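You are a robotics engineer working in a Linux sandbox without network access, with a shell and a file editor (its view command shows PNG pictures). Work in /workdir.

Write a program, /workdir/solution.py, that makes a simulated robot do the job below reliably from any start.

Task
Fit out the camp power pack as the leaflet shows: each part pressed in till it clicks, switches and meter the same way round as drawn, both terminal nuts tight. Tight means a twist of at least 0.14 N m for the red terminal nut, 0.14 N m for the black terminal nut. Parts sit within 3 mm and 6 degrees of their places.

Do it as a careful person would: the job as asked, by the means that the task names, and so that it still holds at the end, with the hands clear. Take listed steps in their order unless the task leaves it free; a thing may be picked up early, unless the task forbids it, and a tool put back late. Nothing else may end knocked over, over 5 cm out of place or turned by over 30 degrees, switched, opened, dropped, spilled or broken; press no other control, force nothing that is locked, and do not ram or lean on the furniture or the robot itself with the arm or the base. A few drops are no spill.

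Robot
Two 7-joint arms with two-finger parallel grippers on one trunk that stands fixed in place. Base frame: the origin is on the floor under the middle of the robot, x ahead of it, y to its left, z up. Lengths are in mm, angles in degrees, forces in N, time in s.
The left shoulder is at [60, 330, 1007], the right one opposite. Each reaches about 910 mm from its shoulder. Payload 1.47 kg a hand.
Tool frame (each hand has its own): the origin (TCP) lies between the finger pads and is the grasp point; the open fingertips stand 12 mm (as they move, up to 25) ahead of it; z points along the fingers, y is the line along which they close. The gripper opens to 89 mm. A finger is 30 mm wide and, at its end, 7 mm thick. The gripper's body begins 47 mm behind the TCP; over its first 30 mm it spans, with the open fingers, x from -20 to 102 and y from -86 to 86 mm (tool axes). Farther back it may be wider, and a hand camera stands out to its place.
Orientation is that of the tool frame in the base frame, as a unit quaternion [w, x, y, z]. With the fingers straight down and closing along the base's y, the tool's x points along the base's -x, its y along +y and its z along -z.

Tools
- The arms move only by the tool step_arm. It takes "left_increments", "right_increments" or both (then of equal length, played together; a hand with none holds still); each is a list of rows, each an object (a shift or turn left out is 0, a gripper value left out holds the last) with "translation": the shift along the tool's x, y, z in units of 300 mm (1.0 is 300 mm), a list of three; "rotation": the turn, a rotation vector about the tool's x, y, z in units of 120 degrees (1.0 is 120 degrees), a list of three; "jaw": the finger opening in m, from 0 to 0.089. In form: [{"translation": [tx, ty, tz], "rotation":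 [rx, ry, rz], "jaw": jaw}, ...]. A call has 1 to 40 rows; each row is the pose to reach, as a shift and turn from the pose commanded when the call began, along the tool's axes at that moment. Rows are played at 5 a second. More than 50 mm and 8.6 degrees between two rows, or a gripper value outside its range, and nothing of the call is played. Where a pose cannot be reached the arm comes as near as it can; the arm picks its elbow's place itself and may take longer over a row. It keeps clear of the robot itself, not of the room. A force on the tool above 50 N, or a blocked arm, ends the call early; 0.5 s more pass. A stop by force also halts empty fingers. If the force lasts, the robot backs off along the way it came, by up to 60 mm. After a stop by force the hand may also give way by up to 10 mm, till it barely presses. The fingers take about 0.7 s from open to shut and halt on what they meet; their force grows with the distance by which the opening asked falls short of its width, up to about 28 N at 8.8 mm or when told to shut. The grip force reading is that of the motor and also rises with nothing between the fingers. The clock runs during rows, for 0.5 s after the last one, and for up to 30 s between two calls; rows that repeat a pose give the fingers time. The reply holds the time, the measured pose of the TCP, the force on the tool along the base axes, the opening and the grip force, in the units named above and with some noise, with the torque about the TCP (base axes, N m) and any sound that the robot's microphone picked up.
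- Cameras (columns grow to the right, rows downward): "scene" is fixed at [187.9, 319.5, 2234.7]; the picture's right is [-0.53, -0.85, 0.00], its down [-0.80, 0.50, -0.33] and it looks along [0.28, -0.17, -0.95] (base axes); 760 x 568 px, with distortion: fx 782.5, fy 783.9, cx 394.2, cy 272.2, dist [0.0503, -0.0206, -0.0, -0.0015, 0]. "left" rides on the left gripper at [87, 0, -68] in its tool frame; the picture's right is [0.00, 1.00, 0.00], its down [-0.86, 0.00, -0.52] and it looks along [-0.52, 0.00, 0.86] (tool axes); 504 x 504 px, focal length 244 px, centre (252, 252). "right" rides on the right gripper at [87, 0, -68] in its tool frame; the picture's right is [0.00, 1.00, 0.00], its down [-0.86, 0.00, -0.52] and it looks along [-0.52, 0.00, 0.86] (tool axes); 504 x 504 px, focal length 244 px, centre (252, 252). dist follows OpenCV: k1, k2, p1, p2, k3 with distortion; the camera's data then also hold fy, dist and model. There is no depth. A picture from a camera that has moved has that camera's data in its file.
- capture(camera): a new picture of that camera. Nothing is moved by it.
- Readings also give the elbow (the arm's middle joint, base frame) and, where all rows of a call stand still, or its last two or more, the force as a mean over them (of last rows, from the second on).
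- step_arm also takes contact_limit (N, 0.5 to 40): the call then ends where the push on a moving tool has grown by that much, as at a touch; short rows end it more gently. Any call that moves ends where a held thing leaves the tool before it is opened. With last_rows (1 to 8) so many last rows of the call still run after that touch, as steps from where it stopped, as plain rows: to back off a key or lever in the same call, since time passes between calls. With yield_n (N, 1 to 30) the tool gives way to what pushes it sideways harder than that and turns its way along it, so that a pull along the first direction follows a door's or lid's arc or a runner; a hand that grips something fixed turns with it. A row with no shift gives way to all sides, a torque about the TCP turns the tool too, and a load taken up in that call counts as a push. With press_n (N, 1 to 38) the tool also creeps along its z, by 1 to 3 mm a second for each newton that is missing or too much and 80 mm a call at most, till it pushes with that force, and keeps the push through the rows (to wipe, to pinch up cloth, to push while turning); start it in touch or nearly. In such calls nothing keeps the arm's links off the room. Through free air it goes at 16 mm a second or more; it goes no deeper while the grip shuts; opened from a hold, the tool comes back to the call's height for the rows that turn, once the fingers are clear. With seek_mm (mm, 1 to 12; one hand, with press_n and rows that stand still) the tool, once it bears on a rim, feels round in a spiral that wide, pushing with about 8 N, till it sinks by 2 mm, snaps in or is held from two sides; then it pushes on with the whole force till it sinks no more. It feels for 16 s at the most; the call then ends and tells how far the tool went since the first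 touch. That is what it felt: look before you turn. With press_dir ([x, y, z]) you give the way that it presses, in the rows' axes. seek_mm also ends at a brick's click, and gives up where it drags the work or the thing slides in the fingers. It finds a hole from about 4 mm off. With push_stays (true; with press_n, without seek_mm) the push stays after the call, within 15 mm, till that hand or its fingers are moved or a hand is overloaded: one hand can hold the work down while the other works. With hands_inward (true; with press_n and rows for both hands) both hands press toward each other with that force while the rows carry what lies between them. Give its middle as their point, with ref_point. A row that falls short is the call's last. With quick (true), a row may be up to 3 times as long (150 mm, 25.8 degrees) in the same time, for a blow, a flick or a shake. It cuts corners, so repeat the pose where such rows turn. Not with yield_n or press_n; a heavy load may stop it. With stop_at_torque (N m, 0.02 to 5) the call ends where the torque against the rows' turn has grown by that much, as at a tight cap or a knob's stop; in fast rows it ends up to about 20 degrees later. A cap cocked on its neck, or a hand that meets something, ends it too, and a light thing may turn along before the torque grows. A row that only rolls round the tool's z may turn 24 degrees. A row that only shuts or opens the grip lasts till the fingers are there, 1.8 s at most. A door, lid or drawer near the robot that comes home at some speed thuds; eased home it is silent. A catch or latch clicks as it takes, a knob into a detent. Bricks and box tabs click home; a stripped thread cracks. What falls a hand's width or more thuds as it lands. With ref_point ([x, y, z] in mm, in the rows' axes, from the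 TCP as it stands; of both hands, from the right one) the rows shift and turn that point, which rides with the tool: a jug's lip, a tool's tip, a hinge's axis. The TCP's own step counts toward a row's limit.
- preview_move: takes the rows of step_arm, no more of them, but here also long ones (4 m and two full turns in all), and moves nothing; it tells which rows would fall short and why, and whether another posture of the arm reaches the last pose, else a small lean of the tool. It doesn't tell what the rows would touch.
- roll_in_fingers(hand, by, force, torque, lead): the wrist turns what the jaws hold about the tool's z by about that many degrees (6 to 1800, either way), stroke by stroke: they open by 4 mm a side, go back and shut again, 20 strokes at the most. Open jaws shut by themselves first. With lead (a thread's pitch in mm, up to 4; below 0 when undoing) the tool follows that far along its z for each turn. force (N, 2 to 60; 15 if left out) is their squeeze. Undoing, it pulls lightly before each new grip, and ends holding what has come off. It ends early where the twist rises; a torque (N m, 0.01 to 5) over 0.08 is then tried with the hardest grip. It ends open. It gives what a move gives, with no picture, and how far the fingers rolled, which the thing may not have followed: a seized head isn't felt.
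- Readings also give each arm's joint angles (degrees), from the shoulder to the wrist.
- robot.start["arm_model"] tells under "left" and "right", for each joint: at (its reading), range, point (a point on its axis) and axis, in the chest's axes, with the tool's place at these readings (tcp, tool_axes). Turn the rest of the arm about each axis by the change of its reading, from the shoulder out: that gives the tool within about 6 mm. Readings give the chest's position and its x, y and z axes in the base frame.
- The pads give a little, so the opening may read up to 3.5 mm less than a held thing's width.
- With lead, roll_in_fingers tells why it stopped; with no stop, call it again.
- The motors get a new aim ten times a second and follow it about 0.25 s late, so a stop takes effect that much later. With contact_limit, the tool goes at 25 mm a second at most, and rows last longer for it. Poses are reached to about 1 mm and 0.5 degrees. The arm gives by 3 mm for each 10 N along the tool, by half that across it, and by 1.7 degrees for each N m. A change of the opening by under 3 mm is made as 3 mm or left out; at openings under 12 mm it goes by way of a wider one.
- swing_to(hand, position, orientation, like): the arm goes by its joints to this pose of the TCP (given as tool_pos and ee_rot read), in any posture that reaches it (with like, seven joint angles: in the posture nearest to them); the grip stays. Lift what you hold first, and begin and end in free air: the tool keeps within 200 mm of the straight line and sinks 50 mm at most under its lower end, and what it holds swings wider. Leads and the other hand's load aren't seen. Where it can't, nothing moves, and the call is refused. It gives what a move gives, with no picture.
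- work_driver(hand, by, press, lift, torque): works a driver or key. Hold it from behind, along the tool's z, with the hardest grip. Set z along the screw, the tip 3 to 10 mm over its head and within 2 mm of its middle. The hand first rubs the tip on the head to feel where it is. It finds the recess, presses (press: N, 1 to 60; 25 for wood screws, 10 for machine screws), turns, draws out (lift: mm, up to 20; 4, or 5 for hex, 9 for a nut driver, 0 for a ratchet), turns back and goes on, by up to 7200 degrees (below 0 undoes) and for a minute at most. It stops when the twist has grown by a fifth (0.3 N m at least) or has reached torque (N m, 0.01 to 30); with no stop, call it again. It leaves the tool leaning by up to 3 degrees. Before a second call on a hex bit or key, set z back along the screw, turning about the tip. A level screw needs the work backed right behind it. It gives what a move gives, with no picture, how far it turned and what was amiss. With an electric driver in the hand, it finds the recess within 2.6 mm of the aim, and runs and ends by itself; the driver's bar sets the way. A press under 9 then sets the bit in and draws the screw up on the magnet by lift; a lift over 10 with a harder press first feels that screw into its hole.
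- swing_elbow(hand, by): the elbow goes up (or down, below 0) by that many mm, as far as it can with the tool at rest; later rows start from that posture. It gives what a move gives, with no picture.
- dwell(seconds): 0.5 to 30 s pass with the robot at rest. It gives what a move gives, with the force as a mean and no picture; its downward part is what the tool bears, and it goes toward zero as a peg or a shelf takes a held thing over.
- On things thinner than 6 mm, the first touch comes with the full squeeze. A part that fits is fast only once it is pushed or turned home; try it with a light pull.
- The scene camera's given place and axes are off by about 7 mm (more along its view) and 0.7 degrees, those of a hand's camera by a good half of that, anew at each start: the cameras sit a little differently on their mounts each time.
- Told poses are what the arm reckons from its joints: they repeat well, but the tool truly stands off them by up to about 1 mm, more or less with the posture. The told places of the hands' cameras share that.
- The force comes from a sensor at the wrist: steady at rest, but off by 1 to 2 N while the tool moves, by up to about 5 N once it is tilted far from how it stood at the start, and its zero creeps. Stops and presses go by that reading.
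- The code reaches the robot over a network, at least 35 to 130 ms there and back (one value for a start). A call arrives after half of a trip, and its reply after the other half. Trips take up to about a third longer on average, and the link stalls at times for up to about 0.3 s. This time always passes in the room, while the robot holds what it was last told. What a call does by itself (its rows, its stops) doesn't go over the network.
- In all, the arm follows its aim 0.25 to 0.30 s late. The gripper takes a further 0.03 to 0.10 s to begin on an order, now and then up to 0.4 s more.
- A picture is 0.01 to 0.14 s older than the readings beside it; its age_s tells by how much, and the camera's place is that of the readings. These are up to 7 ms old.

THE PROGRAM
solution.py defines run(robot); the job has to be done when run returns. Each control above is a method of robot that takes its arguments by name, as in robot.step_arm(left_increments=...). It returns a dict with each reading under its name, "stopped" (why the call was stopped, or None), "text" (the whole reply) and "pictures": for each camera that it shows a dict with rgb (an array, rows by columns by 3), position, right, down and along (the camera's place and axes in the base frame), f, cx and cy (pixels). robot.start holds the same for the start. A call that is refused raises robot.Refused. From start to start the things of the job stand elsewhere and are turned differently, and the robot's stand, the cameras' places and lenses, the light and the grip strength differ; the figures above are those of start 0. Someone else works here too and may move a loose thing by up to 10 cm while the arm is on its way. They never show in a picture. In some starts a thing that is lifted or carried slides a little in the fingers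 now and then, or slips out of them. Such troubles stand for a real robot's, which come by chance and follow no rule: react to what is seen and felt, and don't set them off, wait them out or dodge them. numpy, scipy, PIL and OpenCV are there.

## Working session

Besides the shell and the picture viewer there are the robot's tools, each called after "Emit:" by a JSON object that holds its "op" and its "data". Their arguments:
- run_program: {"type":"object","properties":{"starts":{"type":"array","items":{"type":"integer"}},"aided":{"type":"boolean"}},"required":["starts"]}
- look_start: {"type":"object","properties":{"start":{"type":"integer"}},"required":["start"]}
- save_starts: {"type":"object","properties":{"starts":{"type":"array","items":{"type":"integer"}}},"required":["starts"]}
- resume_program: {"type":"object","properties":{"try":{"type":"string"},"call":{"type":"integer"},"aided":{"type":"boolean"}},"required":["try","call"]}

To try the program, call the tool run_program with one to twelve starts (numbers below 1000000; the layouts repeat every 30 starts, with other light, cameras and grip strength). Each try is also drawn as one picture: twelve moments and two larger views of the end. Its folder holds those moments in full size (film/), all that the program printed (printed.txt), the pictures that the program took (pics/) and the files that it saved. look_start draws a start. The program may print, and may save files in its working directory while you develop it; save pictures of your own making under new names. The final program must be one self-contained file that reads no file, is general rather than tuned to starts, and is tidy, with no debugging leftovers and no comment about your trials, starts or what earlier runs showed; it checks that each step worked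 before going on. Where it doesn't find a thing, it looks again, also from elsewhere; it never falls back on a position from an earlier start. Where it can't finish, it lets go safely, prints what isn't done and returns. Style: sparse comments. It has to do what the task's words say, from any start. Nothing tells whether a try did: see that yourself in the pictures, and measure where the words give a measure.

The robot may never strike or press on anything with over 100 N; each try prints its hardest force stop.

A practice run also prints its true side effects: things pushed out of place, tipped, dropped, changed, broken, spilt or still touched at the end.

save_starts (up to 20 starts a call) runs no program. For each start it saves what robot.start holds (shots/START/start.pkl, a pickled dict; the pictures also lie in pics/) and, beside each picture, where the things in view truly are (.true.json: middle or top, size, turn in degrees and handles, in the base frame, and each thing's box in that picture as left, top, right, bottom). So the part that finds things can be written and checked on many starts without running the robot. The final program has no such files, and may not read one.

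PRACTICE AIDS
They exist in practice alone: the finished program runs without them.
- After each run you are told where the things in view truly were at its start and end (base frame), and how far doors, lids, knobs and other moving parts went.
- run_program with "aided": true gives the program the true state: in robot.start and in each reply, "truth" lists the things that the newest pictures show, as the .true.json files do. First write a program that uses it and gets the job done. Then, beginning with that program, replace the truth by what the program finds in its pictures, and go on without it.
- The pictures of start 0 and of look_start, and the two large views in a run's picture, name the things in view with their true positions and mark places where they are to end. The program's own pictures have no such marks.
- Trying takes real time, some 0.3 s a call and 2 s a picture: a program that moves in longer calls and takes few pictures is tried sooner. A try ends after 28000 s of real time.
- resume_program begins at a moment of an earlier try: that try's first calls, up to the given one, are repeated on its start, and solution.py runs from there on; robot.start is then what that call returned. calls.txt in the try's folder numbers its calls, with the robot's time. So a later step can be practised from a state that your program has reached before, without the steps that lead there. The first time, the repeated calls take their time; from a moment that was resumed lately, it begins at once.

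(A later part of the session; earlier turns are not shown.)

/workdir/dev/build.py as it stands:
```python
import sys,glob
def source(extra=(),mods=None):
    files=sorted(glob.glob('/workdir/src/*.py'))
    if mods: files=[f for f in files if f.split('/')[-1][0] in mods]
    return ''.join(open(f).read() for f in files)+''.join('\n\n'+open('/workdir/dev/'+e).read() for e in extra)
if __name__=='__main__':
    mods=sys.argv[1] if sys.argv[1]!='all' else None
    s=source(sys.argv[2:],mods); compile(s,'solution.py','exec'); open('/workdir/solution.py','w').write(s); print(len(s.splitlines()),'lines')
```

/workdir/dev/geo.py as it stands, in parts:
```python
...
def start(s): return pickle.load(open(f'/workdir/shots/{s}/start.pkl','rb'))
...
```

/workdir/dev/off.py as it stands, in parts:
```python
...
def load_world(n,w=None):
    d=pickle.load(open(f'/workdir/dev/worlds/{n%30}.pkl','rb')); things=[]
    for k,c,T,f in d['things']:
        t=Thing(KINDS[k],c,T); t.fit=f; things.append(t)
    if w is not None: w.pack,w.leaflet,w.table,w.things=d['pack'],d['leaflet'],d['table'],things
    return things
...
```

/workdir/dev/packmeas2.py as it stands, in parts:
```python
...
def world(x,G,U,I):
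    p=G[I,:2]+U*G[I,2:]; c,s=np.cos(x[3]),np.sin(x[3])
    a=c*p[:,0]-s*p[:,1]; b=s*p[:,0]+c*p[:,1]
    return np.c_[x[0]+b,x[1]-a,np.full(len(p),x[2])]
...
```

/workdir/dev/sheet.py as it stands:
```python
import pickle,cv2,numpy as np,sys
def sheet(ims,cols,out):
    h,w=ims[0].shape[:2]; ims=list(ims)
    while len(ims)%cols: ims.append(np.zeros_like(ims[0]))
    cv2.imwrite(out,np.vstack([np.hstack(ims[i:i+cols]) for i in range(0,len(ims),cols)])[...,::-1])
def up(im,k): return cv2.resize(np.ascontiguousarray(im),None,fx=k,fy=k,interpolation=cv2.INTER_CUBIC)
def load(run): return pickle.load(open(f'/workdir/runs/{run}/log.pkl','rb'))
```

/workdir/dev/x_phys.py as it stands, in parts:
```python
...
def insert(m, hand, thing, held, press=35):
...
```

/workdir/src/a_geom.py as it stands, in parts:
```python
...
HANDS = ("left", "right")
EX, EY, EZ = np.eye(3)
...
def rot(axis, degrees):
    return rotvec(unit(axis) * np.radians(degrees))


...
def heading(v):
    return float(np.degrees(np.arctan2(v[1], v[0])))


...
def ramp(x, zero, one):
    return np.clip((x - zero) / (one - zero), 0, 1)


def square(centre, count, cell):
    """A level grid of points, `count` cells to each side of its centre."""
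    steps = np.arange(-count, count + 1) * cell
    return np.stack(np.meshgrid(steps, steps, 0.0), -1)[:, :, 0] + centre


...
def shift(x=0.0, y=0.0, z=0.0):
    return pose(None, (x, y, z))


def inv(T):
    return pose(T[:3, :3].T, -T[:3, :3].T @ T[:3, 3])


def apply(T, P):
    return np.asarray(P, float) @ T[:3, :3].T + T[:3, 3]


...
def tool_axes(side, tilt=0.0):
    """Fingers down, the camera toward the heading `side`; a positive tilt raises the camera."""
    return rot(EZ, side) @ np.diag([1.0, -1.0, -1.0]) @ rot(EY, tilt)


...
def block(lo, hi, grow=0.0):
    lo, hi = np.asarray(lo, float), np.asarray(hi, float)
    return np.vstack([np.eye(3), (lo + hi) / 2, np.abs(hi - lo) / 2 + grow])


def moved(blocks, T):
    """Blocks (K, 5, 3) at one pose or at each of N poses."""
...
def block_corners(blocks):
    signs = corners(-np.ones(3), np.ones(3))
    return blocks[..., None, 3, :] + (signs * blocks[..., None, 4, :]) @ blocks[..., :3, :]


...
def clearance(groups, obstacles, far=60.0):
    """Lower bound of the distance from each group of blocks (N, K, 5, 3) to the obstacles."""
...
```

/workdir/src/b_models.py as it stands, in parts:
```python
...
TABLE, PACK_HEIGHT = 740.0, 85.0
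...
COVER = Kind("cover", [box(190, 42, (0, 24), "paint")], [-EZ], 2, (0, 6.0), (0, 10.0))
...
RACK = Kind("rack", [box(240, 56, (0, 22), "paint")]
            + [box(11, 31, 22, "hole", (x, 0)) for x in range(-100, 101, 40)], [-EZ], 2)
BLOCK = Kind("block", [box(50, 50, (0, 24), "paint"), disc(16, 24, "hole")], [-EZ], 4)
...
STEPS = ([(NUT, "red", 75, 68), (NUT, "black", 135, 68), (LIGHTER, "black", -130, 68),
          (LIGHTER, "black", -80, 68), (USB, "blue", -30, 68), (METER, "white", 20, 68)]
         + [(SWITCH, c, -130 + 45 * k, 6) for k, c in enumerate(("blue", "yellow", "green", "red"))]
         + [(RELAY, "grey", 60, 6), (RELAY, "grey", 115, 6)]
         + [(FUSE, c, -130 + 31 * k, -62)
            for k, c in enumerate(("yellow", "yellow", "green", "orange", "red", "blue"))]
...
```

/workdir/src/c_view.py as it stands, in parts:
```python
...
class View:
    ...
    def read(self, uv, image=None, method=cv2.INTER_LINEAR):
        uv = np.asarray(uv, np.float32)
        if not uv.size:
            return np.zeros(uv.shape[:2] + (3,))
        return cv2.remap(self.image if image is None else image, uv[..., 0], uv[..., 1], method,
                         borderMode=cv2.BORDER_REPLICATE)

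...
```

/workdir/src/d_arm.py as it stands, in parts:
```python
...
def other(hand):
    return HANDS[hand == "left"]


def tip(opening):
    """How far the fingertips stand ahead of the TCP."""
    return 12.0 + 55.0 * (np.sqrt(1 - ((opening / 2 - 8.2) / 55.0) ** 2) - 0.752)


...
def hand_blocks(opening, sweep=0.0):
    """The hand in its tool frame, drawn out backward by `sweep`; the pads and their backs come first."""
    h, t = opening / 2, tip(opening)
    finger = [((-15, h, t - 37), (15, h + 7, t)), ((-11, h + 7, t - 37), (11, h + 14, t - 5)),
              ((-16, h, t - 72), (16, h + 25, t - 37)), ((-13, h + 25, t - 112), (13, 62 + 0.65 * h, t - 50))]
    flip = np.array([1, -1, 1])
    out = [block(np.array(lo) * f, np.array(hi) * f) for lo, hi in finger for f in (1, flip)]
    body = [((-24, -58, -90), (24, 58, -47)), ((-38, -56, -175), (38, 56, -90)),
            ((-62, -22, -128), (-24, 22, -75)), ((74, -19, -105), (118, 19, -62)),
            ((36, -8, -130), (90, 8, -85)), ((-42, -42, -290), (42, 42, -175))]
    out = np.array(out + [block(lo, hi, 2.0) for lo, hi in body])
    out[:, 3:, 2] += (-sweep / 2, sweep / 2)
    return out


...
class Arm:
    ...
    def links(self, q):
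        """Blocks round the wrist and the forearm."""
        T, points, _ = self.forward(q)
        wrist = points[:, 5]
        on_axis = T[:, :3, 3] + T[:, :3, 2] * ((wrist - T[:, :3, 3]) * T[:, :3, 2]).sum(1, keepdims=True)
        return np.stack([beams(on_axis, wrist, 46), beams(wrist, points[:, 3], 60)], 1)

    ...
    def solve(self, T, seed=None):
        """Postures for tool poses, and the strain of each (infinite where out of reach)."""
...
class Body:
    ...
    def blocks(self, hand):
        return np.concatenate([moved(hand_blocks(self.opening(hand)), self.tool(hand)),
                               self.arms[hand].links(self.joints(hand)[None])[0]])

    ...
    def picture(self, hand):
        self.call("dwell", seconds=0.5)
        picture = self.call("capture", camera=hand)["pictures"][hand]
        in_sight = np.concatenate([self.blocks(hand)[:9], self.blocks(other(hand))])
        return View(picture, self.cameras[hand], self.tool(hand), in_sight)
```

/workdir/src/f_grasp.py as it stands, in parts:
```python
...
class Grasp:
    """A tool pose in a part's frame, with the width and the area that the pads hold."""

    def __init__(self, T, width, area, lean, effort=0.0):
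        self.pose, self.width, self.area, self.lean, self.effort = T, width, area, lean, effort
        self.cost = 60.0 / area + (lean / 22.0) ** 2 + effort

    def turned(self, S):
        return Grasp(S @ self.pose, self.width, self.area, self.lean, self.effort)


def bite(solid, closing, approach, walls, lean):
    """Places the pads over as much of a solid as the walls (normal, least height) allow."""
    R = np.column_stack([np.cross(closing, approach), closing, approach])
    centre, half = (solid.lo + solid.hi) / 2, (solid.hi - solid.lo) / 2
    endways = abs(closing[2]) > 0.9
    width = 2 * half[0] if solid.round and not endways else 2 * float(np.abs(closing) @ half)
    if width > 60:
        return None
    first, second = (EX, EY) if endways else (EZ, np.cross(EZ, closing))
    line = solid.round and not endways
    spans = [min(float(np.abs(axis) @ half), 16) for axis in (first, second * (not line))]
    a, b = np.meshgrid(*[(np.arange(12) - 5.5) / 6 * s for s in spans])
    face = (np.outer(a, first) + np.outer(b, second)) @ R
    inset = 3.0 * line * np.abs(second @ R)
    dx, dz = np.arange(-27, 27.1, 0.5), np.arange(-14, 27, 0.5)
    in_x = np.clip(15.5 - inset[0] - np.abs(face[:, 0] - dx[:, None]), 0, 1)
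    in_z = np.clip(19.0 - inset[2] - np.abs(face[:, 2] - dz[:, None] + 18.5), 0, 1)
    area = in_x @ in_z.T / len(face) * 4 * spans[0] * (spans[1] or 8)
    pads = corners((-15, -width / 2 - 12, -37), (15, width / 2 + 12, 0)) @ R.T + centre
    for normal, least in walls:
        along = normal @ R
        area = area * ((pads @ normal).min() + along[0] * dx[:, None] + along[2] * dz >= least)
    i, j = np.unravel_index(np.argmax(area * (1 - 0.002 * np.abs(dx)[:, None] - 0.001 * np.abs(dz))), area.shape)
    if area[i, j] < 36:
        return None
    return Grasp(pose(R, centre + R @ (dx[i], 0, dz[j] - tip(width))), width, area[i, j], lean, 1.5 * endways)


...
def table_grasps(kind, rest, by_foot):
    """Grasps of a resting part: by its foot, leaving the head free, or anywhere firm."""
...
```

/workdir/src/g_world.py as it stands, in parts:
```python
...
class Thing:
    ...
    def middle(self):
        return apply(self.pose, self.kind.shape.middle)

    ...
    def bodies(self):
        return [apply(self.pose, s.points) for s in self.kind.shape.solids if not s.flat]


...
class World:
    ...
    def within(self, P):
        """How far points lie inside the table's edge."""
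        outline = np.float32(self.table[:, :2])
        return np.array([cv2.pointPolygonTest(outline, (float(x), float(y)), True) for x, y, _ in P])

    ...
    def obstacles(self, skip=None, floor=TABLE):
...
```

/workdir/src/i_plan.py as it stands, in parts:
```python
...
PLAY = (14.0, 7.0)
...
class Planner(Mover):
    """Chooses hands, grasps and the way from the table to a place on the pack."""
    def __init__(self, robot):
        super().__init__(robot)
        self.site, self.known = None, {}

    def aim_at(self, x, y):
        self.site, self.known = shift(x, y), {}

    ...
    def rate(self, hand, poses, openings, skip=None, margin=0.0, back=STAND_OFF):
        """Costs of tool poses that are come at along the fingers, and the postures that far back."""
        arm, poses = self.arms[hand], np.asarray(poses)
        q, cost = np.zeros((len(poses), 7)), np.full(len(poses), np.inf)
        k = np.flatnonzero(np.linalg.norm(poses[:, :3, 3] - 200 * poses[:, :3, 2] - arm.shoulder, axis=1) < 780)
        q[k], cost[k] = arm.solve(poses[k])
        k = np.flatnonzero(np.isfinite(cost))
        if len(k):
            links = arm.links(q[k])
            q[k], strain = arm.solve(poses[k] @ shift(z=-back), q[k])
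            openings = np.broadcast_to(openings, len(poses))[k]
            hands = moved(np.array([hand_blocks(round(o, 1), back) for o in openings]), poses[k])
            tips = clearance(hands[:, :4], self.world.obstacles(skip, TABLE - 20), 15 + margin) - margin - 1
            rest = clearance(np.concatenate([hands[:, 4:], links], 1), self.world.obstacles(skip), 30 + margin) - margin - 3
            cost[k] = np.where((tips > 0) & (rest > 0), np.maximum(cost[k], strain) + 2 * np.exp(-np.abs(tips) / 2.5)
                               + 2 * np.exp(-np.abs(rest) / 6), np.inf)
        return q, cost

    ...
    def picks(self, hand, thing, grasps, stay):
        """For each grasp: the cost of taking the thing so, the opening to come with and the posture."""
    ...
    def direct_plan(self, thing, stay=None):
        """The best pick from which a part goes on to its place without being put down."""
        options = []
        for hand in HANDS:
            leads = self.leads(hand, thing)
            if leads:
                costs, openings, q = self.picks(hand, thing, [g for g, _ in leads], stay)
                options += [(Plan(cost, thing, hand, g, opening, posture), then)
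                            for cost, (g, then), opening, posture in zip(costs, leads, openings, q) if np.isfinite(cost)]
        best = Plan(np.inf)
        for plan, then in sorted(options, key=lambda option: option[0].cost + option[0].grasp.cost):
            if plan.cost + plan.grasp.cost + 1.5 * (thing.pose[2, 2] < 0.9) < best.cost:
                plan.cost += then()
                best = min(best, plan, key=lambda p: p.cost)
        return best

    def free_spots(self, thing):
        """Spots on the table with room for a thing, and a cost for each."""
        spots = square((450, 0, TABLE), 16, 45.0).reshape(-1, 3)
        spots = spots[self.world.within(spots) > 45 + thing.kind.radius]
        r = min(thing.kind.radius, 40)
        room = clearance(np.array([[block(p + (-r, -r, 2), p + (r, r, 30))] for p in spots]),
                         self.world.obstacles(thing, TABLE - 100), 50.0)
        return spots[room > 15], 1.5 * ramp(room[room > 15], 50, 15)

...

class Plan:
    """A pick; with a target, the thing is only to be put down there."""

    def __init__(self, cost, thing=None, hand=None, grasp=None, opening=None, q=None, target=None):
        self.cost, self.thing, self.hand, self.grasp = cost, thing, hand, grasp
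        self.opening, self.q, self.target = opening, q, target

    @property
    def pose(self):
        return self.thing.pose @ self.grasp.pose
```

View /tmp/a.png

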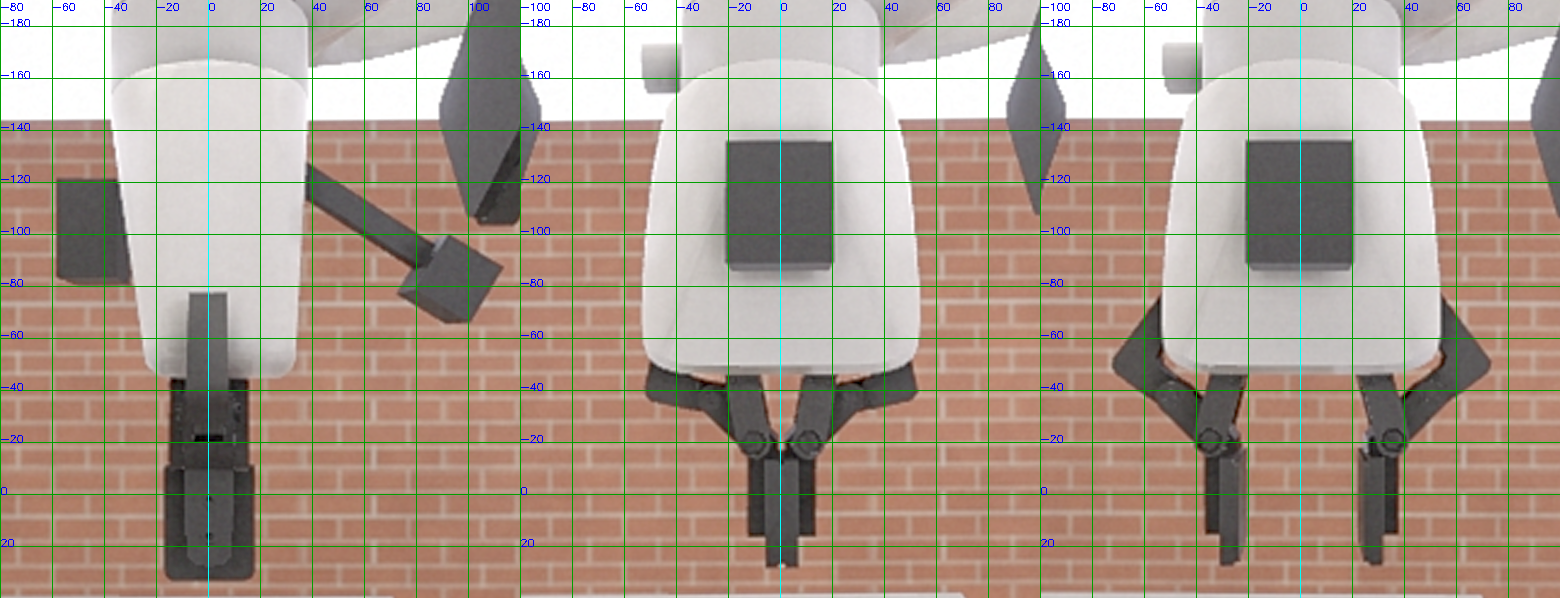

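```bash
cd /workdir; python - <<'E'
p='src/d_arm.py'; s=open(p).read()
old=s[s.index("    finger = [((-15, h, t - 37)"):s.index("    out[:, 3:, 2] += (-sweep")]
new='''    finger = [((-15, h, t - 37), (15, h + 7, t)), ((-9, h + 7, t - 37), (9, h + 13.5, t - 9)),
              ((-14, h, t - 72), (14, h + 20, t - 37)), ((-8, h + 20, t - 100), (8, h + 34, t - 45)),
              ((-7, h + 34, t - 100), (7, min(h + 53, 87), t - 57))]
    body = [((-21, -53, -70), (29, 53, -47)), ((-28, -53, -95), (32, 53, -70)), ((-38, -54, -175), (38, 54, -95)),
            ((-55, -17, -119), (-25, 17, -81)), ((72, -18, -99), (111, 18, -63)), ((36, -8, -127), (85, 8, -86)),
            ((-42, -42, -290), (42, 42, -175))]
    flip = np.array([1, -1, 1])
    out = np.array([block(lo * f, hi * f) for lo, hi in np.array(finger) for f in (1, flip)] + [block(*b) for b in body])
'''
s=s.replace(old,new)
s=s.replace("self.blocks(hand)[:9]","self.blocks(hand)[:11]")
open(p,'w').write(s)
E
sed -i 's/\[:9\]/[:11]/g' dev/off.py dev/x_survey.py; grep -n "\[:9\]" src/*.py
cd dev; export OMP_NUM_THREADS=1 OPENBLAS_NUM_THREADS=1; python t_why.py 13:3 13:4 16:11 23:19 26:19 22:16 15:17 0:18 23:18 29:11 12:11 1:13 | sed 's/array//g;s/np.float64//g'
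```

```text
13:3 black lighter outlet [ 750. -181.  755.] pack [705.  50.] yaw 4 [('left', 859), ('right', 706)]
   left 264 ik 11 free 105 best free with ik -17.9 seat 2.0
   right 264 ik 142 free 105 best free with ik 2.5 seat inf
13:4 blue USB outlet [ 569. -429.  755.] pack [705.  50.] yaw 81 [('left', 914), ('right', 519)]
   left 264 ik 0 free 240 best free with ik None seat 2.2
   right 264 ik 245 free 240 best free with ik 2.5 seat inf
16:11 grey relay [ 721. -402.  754.] pack [ 655. -100.] yaw 81 [('left', 986), ('right', 665)]
   left 44 ik 0 free 35 best free with ik None seat inf
   right 44 ik 29 free 35 best free with ik 2.5 seat 0.4
23:19 red key [ 669. -467.  751.] pack [ 705. -100.] yaw 153 [('left', 1003), ('right', 624)]
   left 22 ik 0 free 19 best free with ik None seat inf
   right 22 ik 16 free 19 best free with ik 2.5 seat 0.5
26:19 red key [ 677. -117.  751.] pack [655. 100.] yaw 179 [('left', 762), ('right', 653)]
   left 22 ik 10 free 0 best free with ik -20.4 seat 0.4
   right 22 ik 14 free 0 best free with ik -20.1 seat 0.4
22:16 red fuse [601. 381. 745.] pack [655.  49.] yaw 54 [('left', 543), ('right', 893)]
   left 40 ik 40 free 0 best free with ik -8.1 seat 0.9
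   right 40 ik 0 free 0 best free with ik None seat 0.9
15:17 blue fuse [648. 290. 745.] pack [705.  50.] yaw -70 [('left', 589), ('right', 854)]
   left 40 ik 38 free 0 best free with ik -3.7 seat 1.7
   right 40 ik 0 free 0 best free with ik None seat 1.9
0:18 clear cover [780. 298. 752.] pack [654.  -0.] yaw 87 [('left', 721), ('right', 955)]
   left 22 ik 6 free 16 best free with ik 2.5 seat 0.5
   right 22 ik 0 free 16 best free with ik None seat 0.5
23:18 clear cover [846. 236. 752.] pack [ 705. -100.] yaw 100 [('left', 792), ('right', 969)]
   left 22 ik 0 free 20 best free with ik None seat 0.9
   right 22 ik 0 free 20 best free with ik None seat 0.5
29:11 grey relay [714. -18. 754.] pack [554.  -1.] yaw -89 [('left', 741), ('right', 725)]
   left 44 ik 18 free 8 best free with ik 2.5 seat 0.4
   right 44 ik 22 free 8 best free with ik 2.5 seat 0.4
12:11 grey relay [731. -87. 754.] pack [605.  49.] yaw -4 [('left', 790), ('right', 713)]
   left 44 ik 8 free 7 best free with ik -21.4 seat 0.5
   right 44 ik 24 free 7 best free with ik -2.9 seat 0.4
1:13 yellow fuse [249. 289. 745.] pack [405. -50.] yaw -162 [('left', 194), ('right', 647)]
   left 40 ik 12 free 0 best free with ik -2.0 seat 1.0
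   right 40 ik 28 free 0 best free with ik -3.1 seat 1.0
```

View /tmp/a.png

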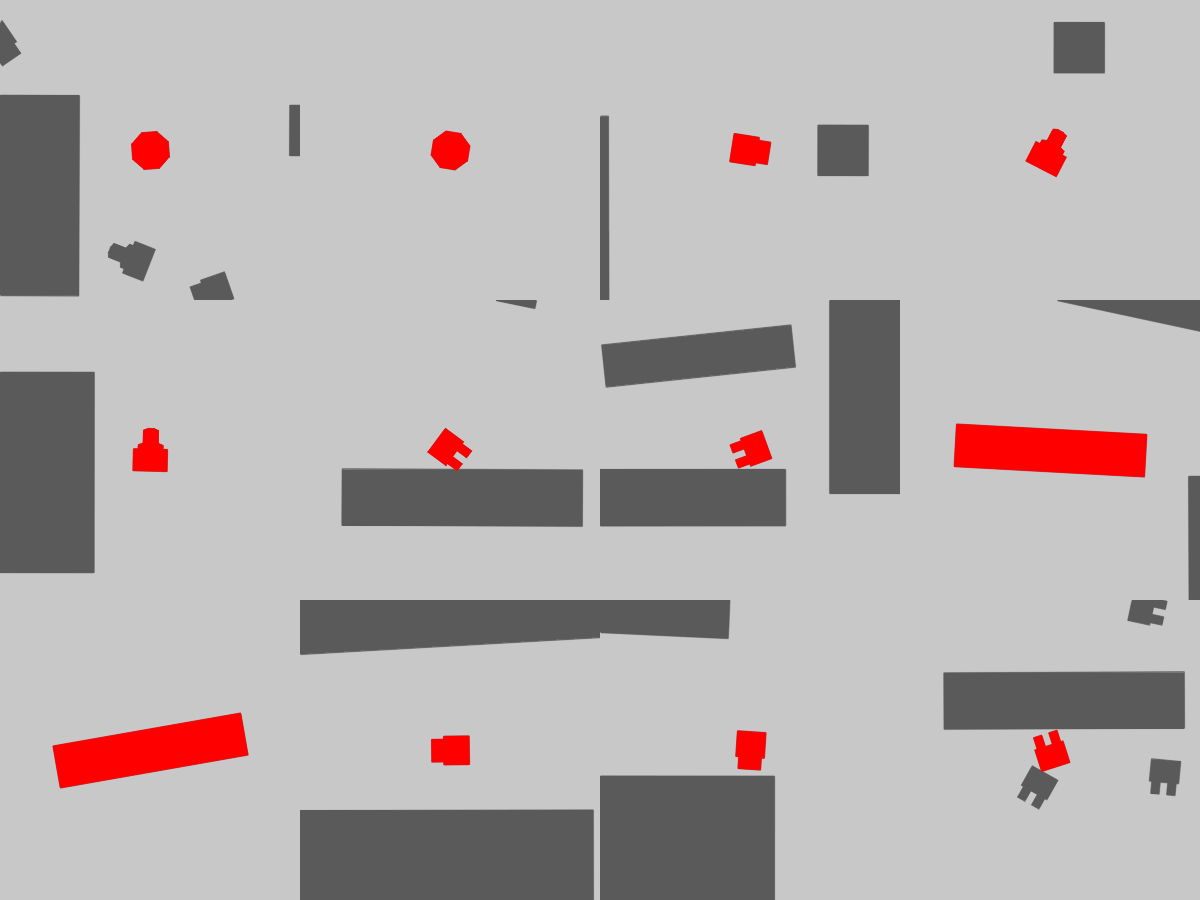

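```bash
cd /workdir; cat >> src/f_grasp.py <<'E'


@functools.lru_cache(maxsize=None)
def loose_grasps(kind, rest):
    """Grasps of a resting part from any side, in which it may turn as the fingers shut."""
    P = apply(kind.rests[rest], kind.shape.points)
    top, long = P[:, 2].max(), kind is COVER
    pad = np.array([(x, 0, z) for x in np.arange(-14, 15, 2.0) for z in np.arange(-36, 0, 2.0)])
    out = []
    for side, lean, roll in itertools.product((0, 180) if long else range(0, 360, 12),
                                              (0, 7, -7, 13, -13, 19, -19, 26, -26, 35), (0, 10, -10, 17, -17)):
        R = rot(EZ, side) @ rot(EX, roll) @ tool_axes(0, lean)
        along, across = rot(EZ, side)[:, :2].T
        width = float(np.ptp(P @ R[:, 1]))
        face, drop = pad @ R.T, width / 2 * abs(R[2, 1])
        for depth in {min(top - 1.7, 19.0), min(top - 1.7, 9.0 + 2 * drop)}:
            rise = top - depth + drop + 15 * abs(R[2, 0])
            covered = face[face[:, 2] + rise + drop < top]
            if len(covered) < 20 or width > 60:
                continue
            centre = across * (np.ptp(P @ across) / 2 + (P @ across).min()) - covered.mean(0) * (1, 1, 0) + rise * EZ
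            for offset in (0, 25, -25, 45, -45) if long else (0, 6, -6):
                T = inv(kind.rests[rest]) @ pose(R, centre + offset * along) @ shift(z=-tip(width))
                effort = 2.0 + abs(roll) / 7 + abs(offset) / (25 if long else 8)
                out.append(Grasp(T, width, 2.0 * len(covered), lean, effort, square=False))
    return sorted(out, key=lambda g: g.cost)
E
python - <<'E'
p='src/f_grasp.py'; s=open(p).read()
s=s.replace('''    def __init__(self, T, width, area, lean, effort=0.0):
        self.pose, self.width, self.area, self.lean, self.effort = T, width, area, lean, effort
        self.cost = 60.0 / area + (lean / 22.0) ** 2 + effort

    def turned(self, S):
        return Grasp(S @ self.pose, self.width, self.area, self.lean, self.effort)
''','''    def __init__(self, T, width, cost, snug=True):
        self.pose, self.width, self.cost, self.snug = T, width, cost, snug

    def turned(self, S):
        return Grasp(S @ self.pose, self.width, self.cost, self.snug)


def effort(area, lean):
    return 60.0 / area + (lean / 22.0) ** 2
''').replace('"""A tool pose in a part\'s frame, with the width and the area that the pads hold."""','"""A tool pose in a part\'s frame and the width held; snug if the pads lie flat on the part."""')
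s=s.replace("width, area[i, j], lean, 1.5 * endways)","width, effort(area[i, j], lean) + 1.5 * endways)")
s=s.replace('''                effort = 2.0 + abs(roll) / 7 + abs(offset) / (25 if long else 8)
                out.append(Grasp(T, width, 2.0 * len(covered), lean, effort, square=False))''','''                askew = 2.0 + abs(roll) / 7 + abs(offset) / (25 if long else 8)
                out.append(Grasp(T, width, effort(2.0 * len(covered), lean) + askew, snug=False))''')
open(p,'w').write(s)

p='src/i_plan.py'; s=open(p).read()
old=s[s.index("    def free_spots(self, thing):"):s.index("class Plan:")]
new='''    def any_picks(self, thing, stay=None):
        """For each hand, its best few ways to lift a thing at all."""
        loose = loose_grasps(thing.kind, thing.rest)
        found = {hand: [] for hand in HANDS}
        for grasps in [table_grasps(thing.kind, thing.rest, False)] + [loose[k:k + 500] for k in range(0, len(loose), 500)]:
            best = min([p.cost for plans in found.values() for p in plans], default=np.inf)
            for hand in HANDS if grasps and min(g.cost for g in grasps) + 1.5 < best else ():
                found[hand] += [Plan(cost + g.cost, thing, hand, g, opening, q)
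                                for g, cost, opening, q in zip(grasps, *self.picks(hand, thing, grasps, stay)) if cost < np.inf]
        return {hand: sorted(plans, key=by_cost)[:6] for hand, plans in found.items() if plans}

    def far_from(self, hand, spots):
        """A cost for working at spots far from a shoulder, or right under it."""
        reach = np.linalg.norm((spots - self.arms[hand].shoulder)[:, :2], axis=1)
        return 3 * ramp(reach, 620, 790) + 9 * ramp(reach, 760, 850) + 3 * ramp(reach, 320, 200)

    def free_spots(self, thing):
        """Spots on the table with room for a thing, and a cost for each."""
        spots = apply(self.world.pack, square((0, -158, 0), 20, 32.0).reshape(-1, 3)) * (1, 1, 0) + TABLE * EZ
        inside = self.world.within(spots)
        spots, inside = spots[inside > 40], inside[inside > 40]
        room = clearance(np.array([[block(p + (-20, -20, 2), p + (20, 20, 30))] for p in spots]),
                         self.world.obstacles(thing, TABLE - 100), 100.0)
        wanted = 25 + thing.kind.radius * (1.0 if thing.kind is not COVER else 0.6)
        cost = 2 * ramp(room, wanted, 15) + ramp(inside, 90, 40) + np.linalg.norm(spots - thing.middle, axis=1) / 500
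        return spots[room > 15], cost[room > 15]

    def berths(self, thing, spots, cost):
        """Resting poses at the cheapest of some spots, turned every way, and their costs."""
        order = np.argsort(cost)[:16]
        poses = np.array([pose(rot(EZ, yaw), spots[k]) @ thing.kind.rests[thing.rest] for k in order for yaw in range(0, 360, 30)])
        blocks = moved(thing.kind.shape.blocks, poses)
        inside = self.world.within(block_corners(blocks[:, 0]).reshape(-1, 3)).reshape(len(poses), -1).min(1)
        free = (inside > 15) & (clearance(blocks, self.world.obstacles(thing, TABLE - 100)) > 14)
        return poses[free], np.repeat(cost[order], 12)[free]

    def shift_plan(self, thing, stay=None, aside=None):
        """The best way to put a thing down elsewhere: where it can be taken on from, or away from a spot."""
        starts, upright = self.any_picks(thing, stay), thing.pose[2, 2] > 0.9
        spots, cost = self.free_spots(thing)
        if not starts or not len(spots):
            return Plan(np.inf)
        onward = {None: []}
        if aside is None:
            cost = cost + 9 * ramp(np.linalg.norm(spots - thing.middle, axis=1), 60, 30) * (not upright)
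            for hand in HANDS:
                leads = [(then(), g) for g, then in self.leads(hand, thing, upright and thing.kind.turns) if g.cost < 2.2 or upright]
                onward[hand] = sorted((lead for lead in leads if lead[0] < np.inf), key=lambda lead: lead[0])[:4]
        else:
            cost = cost + 9 * ramp(np.linalg.norm(spots - aside, axis=1), 150, 100)
        best = Plan(np.inf)
        for (hand, plans), (then, leads) in itertools.product(starts.items(), onward.items()):
            if then and not leads:
                continue
            reach = self.far_from(hand, spots) + (self.far_from(then, spots) if then else self.far_from(other(hand), spots) / 4)
            poses, after = self.berths(thing, spots, cost + reach / 2)
            if not len(poses):
                continue
            if then:
                after = after + np.min([more + self.rate(then, poses @ g.pose, g.width + PLAY[0], thing)[1] for more, g in leads], 0)
            elif aside is None:
                after = after + 14.0
            order = np.argsort(after)[:60]
            for plan in plans:
                if plan.cost + after[order[0]] + 2 < best.cost:
                    total = plan.cost + after[order] + 2 + 0.7 * self.rate(
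                        hand, poses[order] @ plan.grasp.pose, plan.grasp.width + PLAY[0], thing)[1]
                    if total.min() < best.cost:
                        best = Plan(total.min(), thing, hand, plan.grasp, plan.opening, plan.q, poses[order[np.argmin(total)]])
        return best

    def clearing_plan(self, thing):
        """The best way to take away a neighbour that keeps the fingers from a thing."""
        best = Plan(np.inf)
        for near in self.world.loose():
            apart = clearance(thing.blocks()[None], near.blocks())[0]
            if near is not thing and near.kind not in (RACK, BLOCK) and apart < 40:
                self.world.things.remove(near)
                freed = [plans[0].cost for plans in self.any_picks(thing).values()]
                self.world.things.append(near)
                plan = self.shift_plan(near, aside=thing.middle)
                plan.cost += min(freed, default=30.0 + apart) + 4
                best = min(best, plan, key=by_cost)
        return best

    def plan(self, things, stay=None):
        """The next pick that brings one of these parts nearer to its place."""
        best = min((self.direct_plan(t, stay) for t in things), key=by_cost)
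        if best.cost > 7.5:
            best = min([best] + [self.shift_plan(t, stay) for t in things], key=by_cost)
        if best.cost > 17:
            best = min([best] + [self.clearing_plan(t) for t in things], key=by_cost)
        return best


def by_cost(plan):
    return plan.cost


'''
s=s.replace(old,new).replace("best = min(best, plan, key=lambda p: p.cost)","best = min(best, plan, key=by_cost)")
s=s.replace("tips = clearance(hands[:, :4]","tips = clearance(hands[:, :4]")
open(p,'w').write(s)
E
cat > dev/t_plan.py <<'E'
from off import *
def world_for(n,m):
    load_world(n,m.world)
if __name__=='__main__':
  for n in map(int,sys.argv[1:]):
    class R: start=start(n)
    m=Planner(R); world_for(n,m); w=m.world; t0=time.time(); out=[]
    for i,(kind,col,x,y) in enumerate(STEPS):
        m.aim_at(x,y); c=[t for t in w.loose() if t.kind is kind and t.colour==col]; txt=''
        for k in range(4):
            p=m.plan(c)
            if p.target is None: break
            txt+=f'{p.hand[0]}{p.cost:.0f}'+('' if p.grasp.snug else '~')+('>' if p.thing in c else f'[{p.thing}]'); p.thing.pose=p.target
        if not np.isfinite(p.cost) or p.target is not None: txt+='FAIL(%s)'%(apply(inv(w.pack),c[0].middle)[:2].round()); t=c[0]
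        else: t=p.thing; txt+=f'{p.hand[0]}{p.cost:.0f}' if txt or p.cost>6.5 else ''
        if txt: out.append(f'{i}{kind.name[:2]}:'+txt)
        t.pose=w.pack@shift(x,y,-kind.sink); t.fitted=True
    print(n,f'{time.time()-t0:.0f}s',' '.join(out),flush=True)
E
cat > dev/allplans.sh <<'E'
cd /workdir/dev; export OMP_NUM_THREADS=1 OPENBLAS_NUM_THREADS=1; python t_plan.py 0 1 2 3 4 5 6 7 8 9 10 11 12 13 > /tmp/p1.txt 2>&1 & 
python t_plan.py 14 15 16 17 18 19 20 21 22 23 24 26 27 28 29 > /tmp/p2.txt 2>&1; wait; cat /tmp/p1.txt /tmp/p2.txt
E
bash dev/allplans.sh
```

```text
0 12s 14fu:l8>l3 15fu:l8>l3 18co:l7~>l1
1 13s 12fu:r8>r3 13fu:r10~>r3
2 14s 3li:FAIL([ 95. 182.]) 6sw:l7>r3 7sw:l7 9sw:r8>r3 16fu:l12>l3 18co:FAIL([-289.  235.])
3 27s 6sw:r7>r3 7sw:l7>l3 16fu:l7>l3 18co:FAIL([-31. 148.])
4 18s 11re:r7>r3 16fu:l7>l3 17fu:l9>l3
5 18s 6sw:l8>l3 9sw:l5>l2 14fu:l8>l3
6 29s 7sw:l7>l3 9sw:l6>l3 13fu:l12[clear cover]l11~>l3
7 11s 15fu:r9>r3
8 24s 7sw:r8>r3 11re:r7>r2
9 20s 7sw:l5>l3 13fu:l8>l3 14fu:r9>r3 17fu:r7>r3
10 38s 9sw:l5>l3 11re:r6>r3 14fu:l9>l3 15fu:l6>l3 16fu:r8>r3 17fu:l9>l3 19ke:r5>r3
11 22s 6sw:r6>r3 7sw:l5>l3 13fu:l10~>l3
12 33s 6sw:l12~>r3 7sw:l9~>l3 11re:r9~>r2 14fu:r8>r3 15fu:l8>l3 16fu:l6>l3
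13 18s 3li:r9>l3 4US:r8>l3 6sw:FAIL([-13. 154.]) 7sw:l8>r3 9sw:l9~>l3 11re:FAIL([ 82. 151.]) 13fu:r10>r3 17fu:l10>l3
14 14s 13fu:l6>l3 14fu:l8>l3
15 18s 4US:r6>l3 6sw:l8>r3 7sw:l8>r3 9sw:l10>l4 13fu:l13>l3 14fu:FAIL([-22. 158.]) 15fu:l11>l3 16fu:r9>r3 17fu:l11~>l3
16 19s 8sw:l8>l3 11re:r8>l2
17 15s 11re:l7 13fu:l9~>l3 16fu:l8>l3 17fu:l7>l3
18 13s 8sw:r8>l3
19 15s 6sw:l7 9sw:r6>r3 13fu:r9>l3 14fu:l9>l3
20 16s 6sw:l9>r3 8sw:l6>l3 16fu:l8>l3
21 19s 6sw:l8~>r3 8sw:l7>l3 12fu:r8>r3 13fu:l8>l3 17fu:l8>l3
22 17s 3li:r7>l2 14fu:l14~>l3 16fu:l9~>l3 17fu:l9>l3
23 17s 1nu:r11>r3 11re:l8>l2 13fu:l12>l3 16fu:l9~>l3 18co:l11~>l1 19ke:r8>l3
24 19s 7sw:r9>r3 9sw:FAIL([  1. 181.]) 13fu:l8>l3 14fu:l12~>l3
26 27s 4US:r6>l2 6sw:l9>r3 12fu:l9>l4 13fu:l9>l4 19ke:r7~>r3
27 30s 7sw:l7>l3 8sw:r8>r3 9sw:r7>r3
28 15s 13fu:r9>r3 14fu:l9>l3 15fu:l6>l3 18co:FAIL([-23. 157.])
29 25s 11re:r8>r2 13fu:r9>r3 16fu:l6>l3
```

```bash
cd /workdir/dev; cat > t_why.py <<'E'
from t_plan import *
def draw(w,t,size=300,half=200,extra=None):
    im=np.full((size,size,3),200,np.uint8); c=t.middle; k=size/2/half
    def px(P): return np.int32(np.round(np.c_[-(P[:,1]-c[1])*k+size/2,-(P[:,0]-c[0])*k+size/2]*16))
    B=[(b,(90,90,90)) for b in w.obstacles()[3:]]+[(b,(255,0,0)) for b in t.blocks()]
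    for b,col in B: cv2.fillConvexPoly(im,cv2.convexHull(px(block_corners(b))),col,cv2.LINE_AA,4)
    if extra is not None:
        for b in extra: cv2.polylines(im,[cv2.convexHull(px(block_corners(b)))],True,(0,0,255),1,cv2.LINE_AA,4)
    return im
def upto(a):
    n,i=map(int,a.split(':'))
    class R: start=start(n)
    m=Planner(R); world_for(n,m); w=m.world
    for j,(kind,col,x,y) in enumerate(STEPS[:i+1]):
        m.aim_at(x,y); c=[t for t in w.loose() if t.kind is kind and t.colour==col]
        t=m.plan(c).thing if len(c)>1 else c[0]; t=t or c[0]
        if j<i: t.pose=w.pack@shift(x,y,-kind.sink); t.fitted=True
    return m,w,t
if __name__=='__main__':
  ims=[]
  for a in sys.argv[1:]:
    m,w,t=upto(a); kind=t.kind
    print(a,t,t.middle.round(),'pack',w.pack[:2,3].round(),'yaw',round(heading(t.pose[:3,2 if t.pose[2,2]<.9 else 0])),[(h,round(np.linalg.norm((t.middle-m.arms[h].shoulder)[:2]))) for h in HANDS])
    G=table_grasps(kind,t.rest,False)+loose_grasps(kind,t.rest); P=np.array([t.pose@g.pose for g in G]); best=(-99,None)
    for h in HANDS:
        q,s=m.arms[h].solve(P); k=np.flatnonzero(np.isfinite(s))
        if not len(k): print('  ',h,'no ik'); continue
        H=moved(np.array([hand_blocks(round(G[i].width+7,1),75.) for i in k]),P[k])
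        free=np.minimum(clearance(H[:,:4],w.obstacles(None,TABLE-20))-1,clearance(H[:,4:],w.obstacles())-3); j=np.argmax(free)
        per=[round(float(clearance(b[None,None],w.obstacles()[1:])[0])) for b in H[j]]
        back=m.arms[h].solve(P[k[j]]@shift(z=-75),q[k[j]])[1]
        print('  ',h,len(G),'ik',len(k),'best',free[j].round(1),'z',P[k[j]][:3,2].round(2),'x',P[k[j]][:3,0].round(2),per,'q4',q[k[j],3].round(),back,'links',clearance(m.arms[h].links(q[k[j]][None]),w.obstacles()))
        if free[j]>best[0]: best=(free[j],H[j])
    ims.append(draw(w,t,extra=best[1]))
  sheet(ims,4,'/tmp/a.png')
E
export OMP_NUM_THREADS=1 OPENBLAS_NUM_THREADS=1; python t_why.py 2:3 2:18 3:18 28:18 13:6 13:11 15:14 24:9 | sed 's/array//g;s/np.float64//g'
```

```text
2:3 black lighter outlet [836.   6. 755.] pack [655. 101.] yaw 0 [('left', 841), ('right', 846)]
   left 8274 ik 72 best -6.0 z [ 0.44 -0.26 -0.86] x [0.9  0.13 0.42] [3, 4, 10, 12, 26, 21, 40, 30, 47, 28, 18, 11, 6, -3, 60, 60, 60] q4 38.0 [0.11] links [43.75]
   right 8274 ik 49 best -5.1 z [ 0.48  0.17 -0.86] x [ 0.85 -0.31  0.42] [3, 2, 11, 11, 16, 25, 17, 41, 18, 52, 6, -1, -1, -2, 60, 60, 56] q4 32.0 [0.14] links [40.2]
2:18 clear cover [890. 389. 752.] pack [655. 101.] yaw 91 [('left', 832), ('right', 1098)]
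   left no ik
   right no ik
3:18 clear cover [703.  32. 752.] pack [555.   0.] yaw 93 [('left', 709), ('right', 737)]
   left 832 ik 453 best -7.7 z [-0.24 -0.45 -0.86] x [ 0.18 -0.89  0.42] [4, 3, 9, 13, 8, 13, -2, 25, -5, 9, 9, 17, 32, 45, 60, 60, 60] q4 37.0 [inf] links [60.]
   right 832 ik 316 best -14.4 z [-0.01  0.12 -0.99] x [-0.06  0.99  0.12] [4, 4, 11, 11, 29, 5, 37, -9, 44, -11, 0, 12, 25, 45, 37, 51, 60] q4 43.0 [2.06] links [60.]
28:18 clear cover [712. 122. 752.] pack [555. 100.] yaw 103 [('left', 685), ('right', 793)]
   left 832 ik 564 best -0.8 z [-0.16 -0.49 -0.86] x [-0.33  0.85 -0.42] [3, 4, 13, 11, 13, 26, 28, 18, 14, 2, 22, 24, 37, 60, 14, 47, 60] q4 37.0 [inf] links [60.]
   right 832 ik 75 best -16.0 z [ 0.01  0.59 -0.81] x [-0.28  0.77  0.56] [4, 4, 11, 12, 21, 13, 34, 5, 37, -13, 6, 12, 20, 42, 42, 58, 60] q4 46.0 [0.92] links [51.93]
13:6 blue switch [860.  63. 751.] pack [705.  50.] yaw 153 [('left', 843), ('right', 891)]
   left 7850 ik 45 best -21.1 z [ 0.52 -0.28 -0.81] x [ 0.82 -0.11  0.56] [-5, 1, 0, 7, -6, 2, -1, 10, -2, 12, -14, -13, -12, -18, 60, 52, 51] q4 49.0 [0.61] links [34.37]
   right no ik
13:11 grey relay [856. -32. 754.] pack [705.  50.] yaw 34 [('left', 875), ('right', 850)]
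   left no ik
   right 7310 ik 20 best -20.8 z [ 0.54  0.24 -0.81] x [0.82 0.05 0.56] [-3, -6, 3, -1, -2, -6, 5, -1, 6, -1, -13, -17, -18, -13, 60, 47, 57] q4 45.0 [0.57] links [38.06]
15:14 green fuse [863.  72. 745.] pack [705.  50.] yaw 69 [('left', 843), ('right', 898)]
   left 490 ik 1 best -29.2 z [ 0.58 -0.22 -0.79] x [ 0.74 -0.28  0.62] [-13, 1, -9, 8, -16, 2, -14, 13, -19, 18, -26, -22, -16, -25, 60, 41, 44] q4 50.0 [0.92] links [4.91]
   right no ik
24:9 red switch [836.  -2. 751.] pack [655.  -1.] yaw 4 [('left', 844), ('right', 843)]
   left 7850 ik 36 best -10.5 z [ 0.45 -0.23 -0.86] x [0.89 0.19 0.42] [5, 6, 13, 15, 34, 22, 43, 25, 47, 22, 13, 6, 2, -7, 46, 60, 60] q4 34.0 [0.1] links [45.1]
   right 7850 ik 43 best -12.6 z [ 0.47  0.2  -0.86] x [ 0.87 -0.26  0.42] [3, 5, 13, 14, 17, 33, 19, 45, 15, 50, 7, 1, -4, -10, 55, 60, 51] q4 36.0 [0.09] links [36.27]
```

View /tmp/a.png

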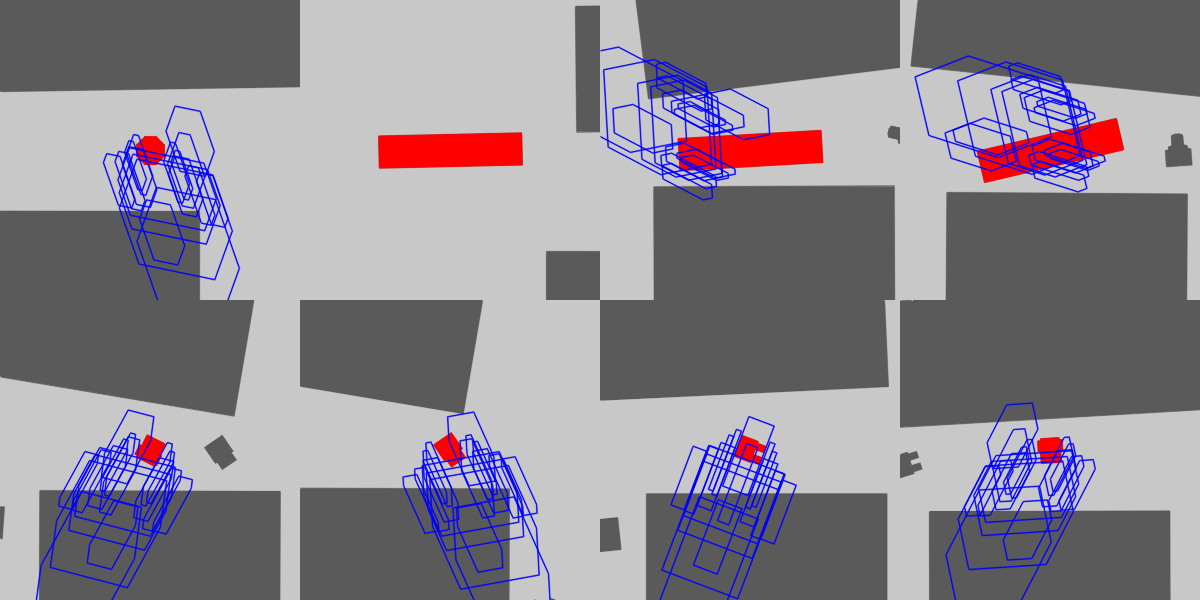

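```bash
cd /workdir/dev; cat > /tmp/t.py <<'E'
import sys; sys.path.insert(0,'/workdir/dev')
from t_why import *
rng=np.random.default_rng(0)
for a in sys.argv[1:]:
    m,w,t=upto(a); top=max(b[:,2].max() for b in t.bodies()); ob=w.obstacles(t)
    for opening in (0,30,60,88):
        H=hand_blocks(float(opening)); pads=block_corners(H[:1])[0]; best=(-99,)
        for h in HANDS:
            out=heading(t.middle-m.arms[h].shoulder)
            X=np.c_[rng.uniform(-70,70,3000),rng.uniform(15,45,3000),rng.uniform(-20,20,3000)]
            for it in range(3):
                P=[]
                for s,l,r in X:
                    R=rot(EZ,out+s)@rot(EX,r)@tool_axes(0,l); c=np.vstack([pads,pads*(1,-1,1)])@R.T
                    lo=c[:8] if (c[:8].mean(0)-c[8:].mean(0))@rot(EZ,out)[:,0]>0 else c[8:]
                    k=np.argmin(lo[:,2]); P.append(pose(R,np.r_[t.middle[:2],top]-5*rot(EZ,out)[:,0]-lo[k]))
                P=np.array(P); q,s=m.arms[h].solve(P); k=np.flatnonzero(np.isfinite(s))
                if not len(k): break
                f=clearance(moved(H,P[k]),ob); o=np.argsort(-f)[:30]
                if f[o[0]]>best[0]: best=(f[o[0]].round(1),h,X[k[o[0]]].round())
                X=np.repeat(X[k[o]],30,0); X=X+rng.normal(size=X.shape)*(5,1.5,2)
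        print(a,t,opening,best,flush=True)
E
export OMP_NUM_THREADS=1 OPENBLAS_NUM_THREADS=1; python /tmp/t.py 2:3 13:6 13:11 > /tmp/o1.txt & python /tmp/t.py 15:14 24:9; wait; cat /tmp/o1.txt
```

```text
15:14 green fuse 0 (np.float64(-12.7), 'left', array([ 16.,  28., -19.]))
15:14 green fuse 30 (np.float64(-11.4), 'left', array([11., 33.,  0.]))
15:14 green fuse 60 (np.float64(-10.5), 'left', array([17., 31., -0.]))
15:14 green fuse 88 (np.float64(-15.7), 'left', array([27., 31.,  1.]))
24:9 red switch 0 (np.float64(9.2), 'right', array([10., 31., -1.]))
24:9 red switch 30 (np.float64(11.4), 'right', array([-3., 31., -0.]))
24:9 red switch 60 (np.float64(9.2), 'right', array([ -2.,  32., -13.]))
24:9 red switch 88 (np.float64(7.2), 'left', array([ 0., 34.,  7.]))
2:3 black lighter outlet 0 (np.float64(12.8), 'left', array([-10.,  32.,  -6.]))
2:3 black lighter outlet 30 (np.float64(13.9), 'left', array([ 1., 30., -2.]))
2:3 black lighter outlet 60 (np.float64(12.9), 'left', array([ 1., 31., 13.]))
2:3 black lighter outlet 88 (np.float64(9.8), 'right', array([-0., 37., 12.]))
13:6 blue switch 0 (np.float64(-2.1), 'left', array([ 2., 31., -0.]))
13:6 blue switch 30 (np.float64(-0.8), 'left', array([11., 31.,  1.]))
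13:6 blue switch 60 (np.float64(-2.2), 'left', array([ 1., 32., 10.]))
13:6 blue switch 88 (np.float64(-3.9), 'left', array([ 4., 34., 19.]))
13:11 grey relay 0 (np.float64(-1.9), 'right', array([-14.,  33.,   9.]))
13:11 grey relay 30 (np.float64(-2.7), 'right', array([-19.,  33.,   3.]))
13:11 grey relay 60 (np.float64(-2.4), 'right', array([ 1., 35., 17.]))
13:11 grey relay 88 (np.float64(-6.7), 'right', array([-0., 36., -3.]))
```

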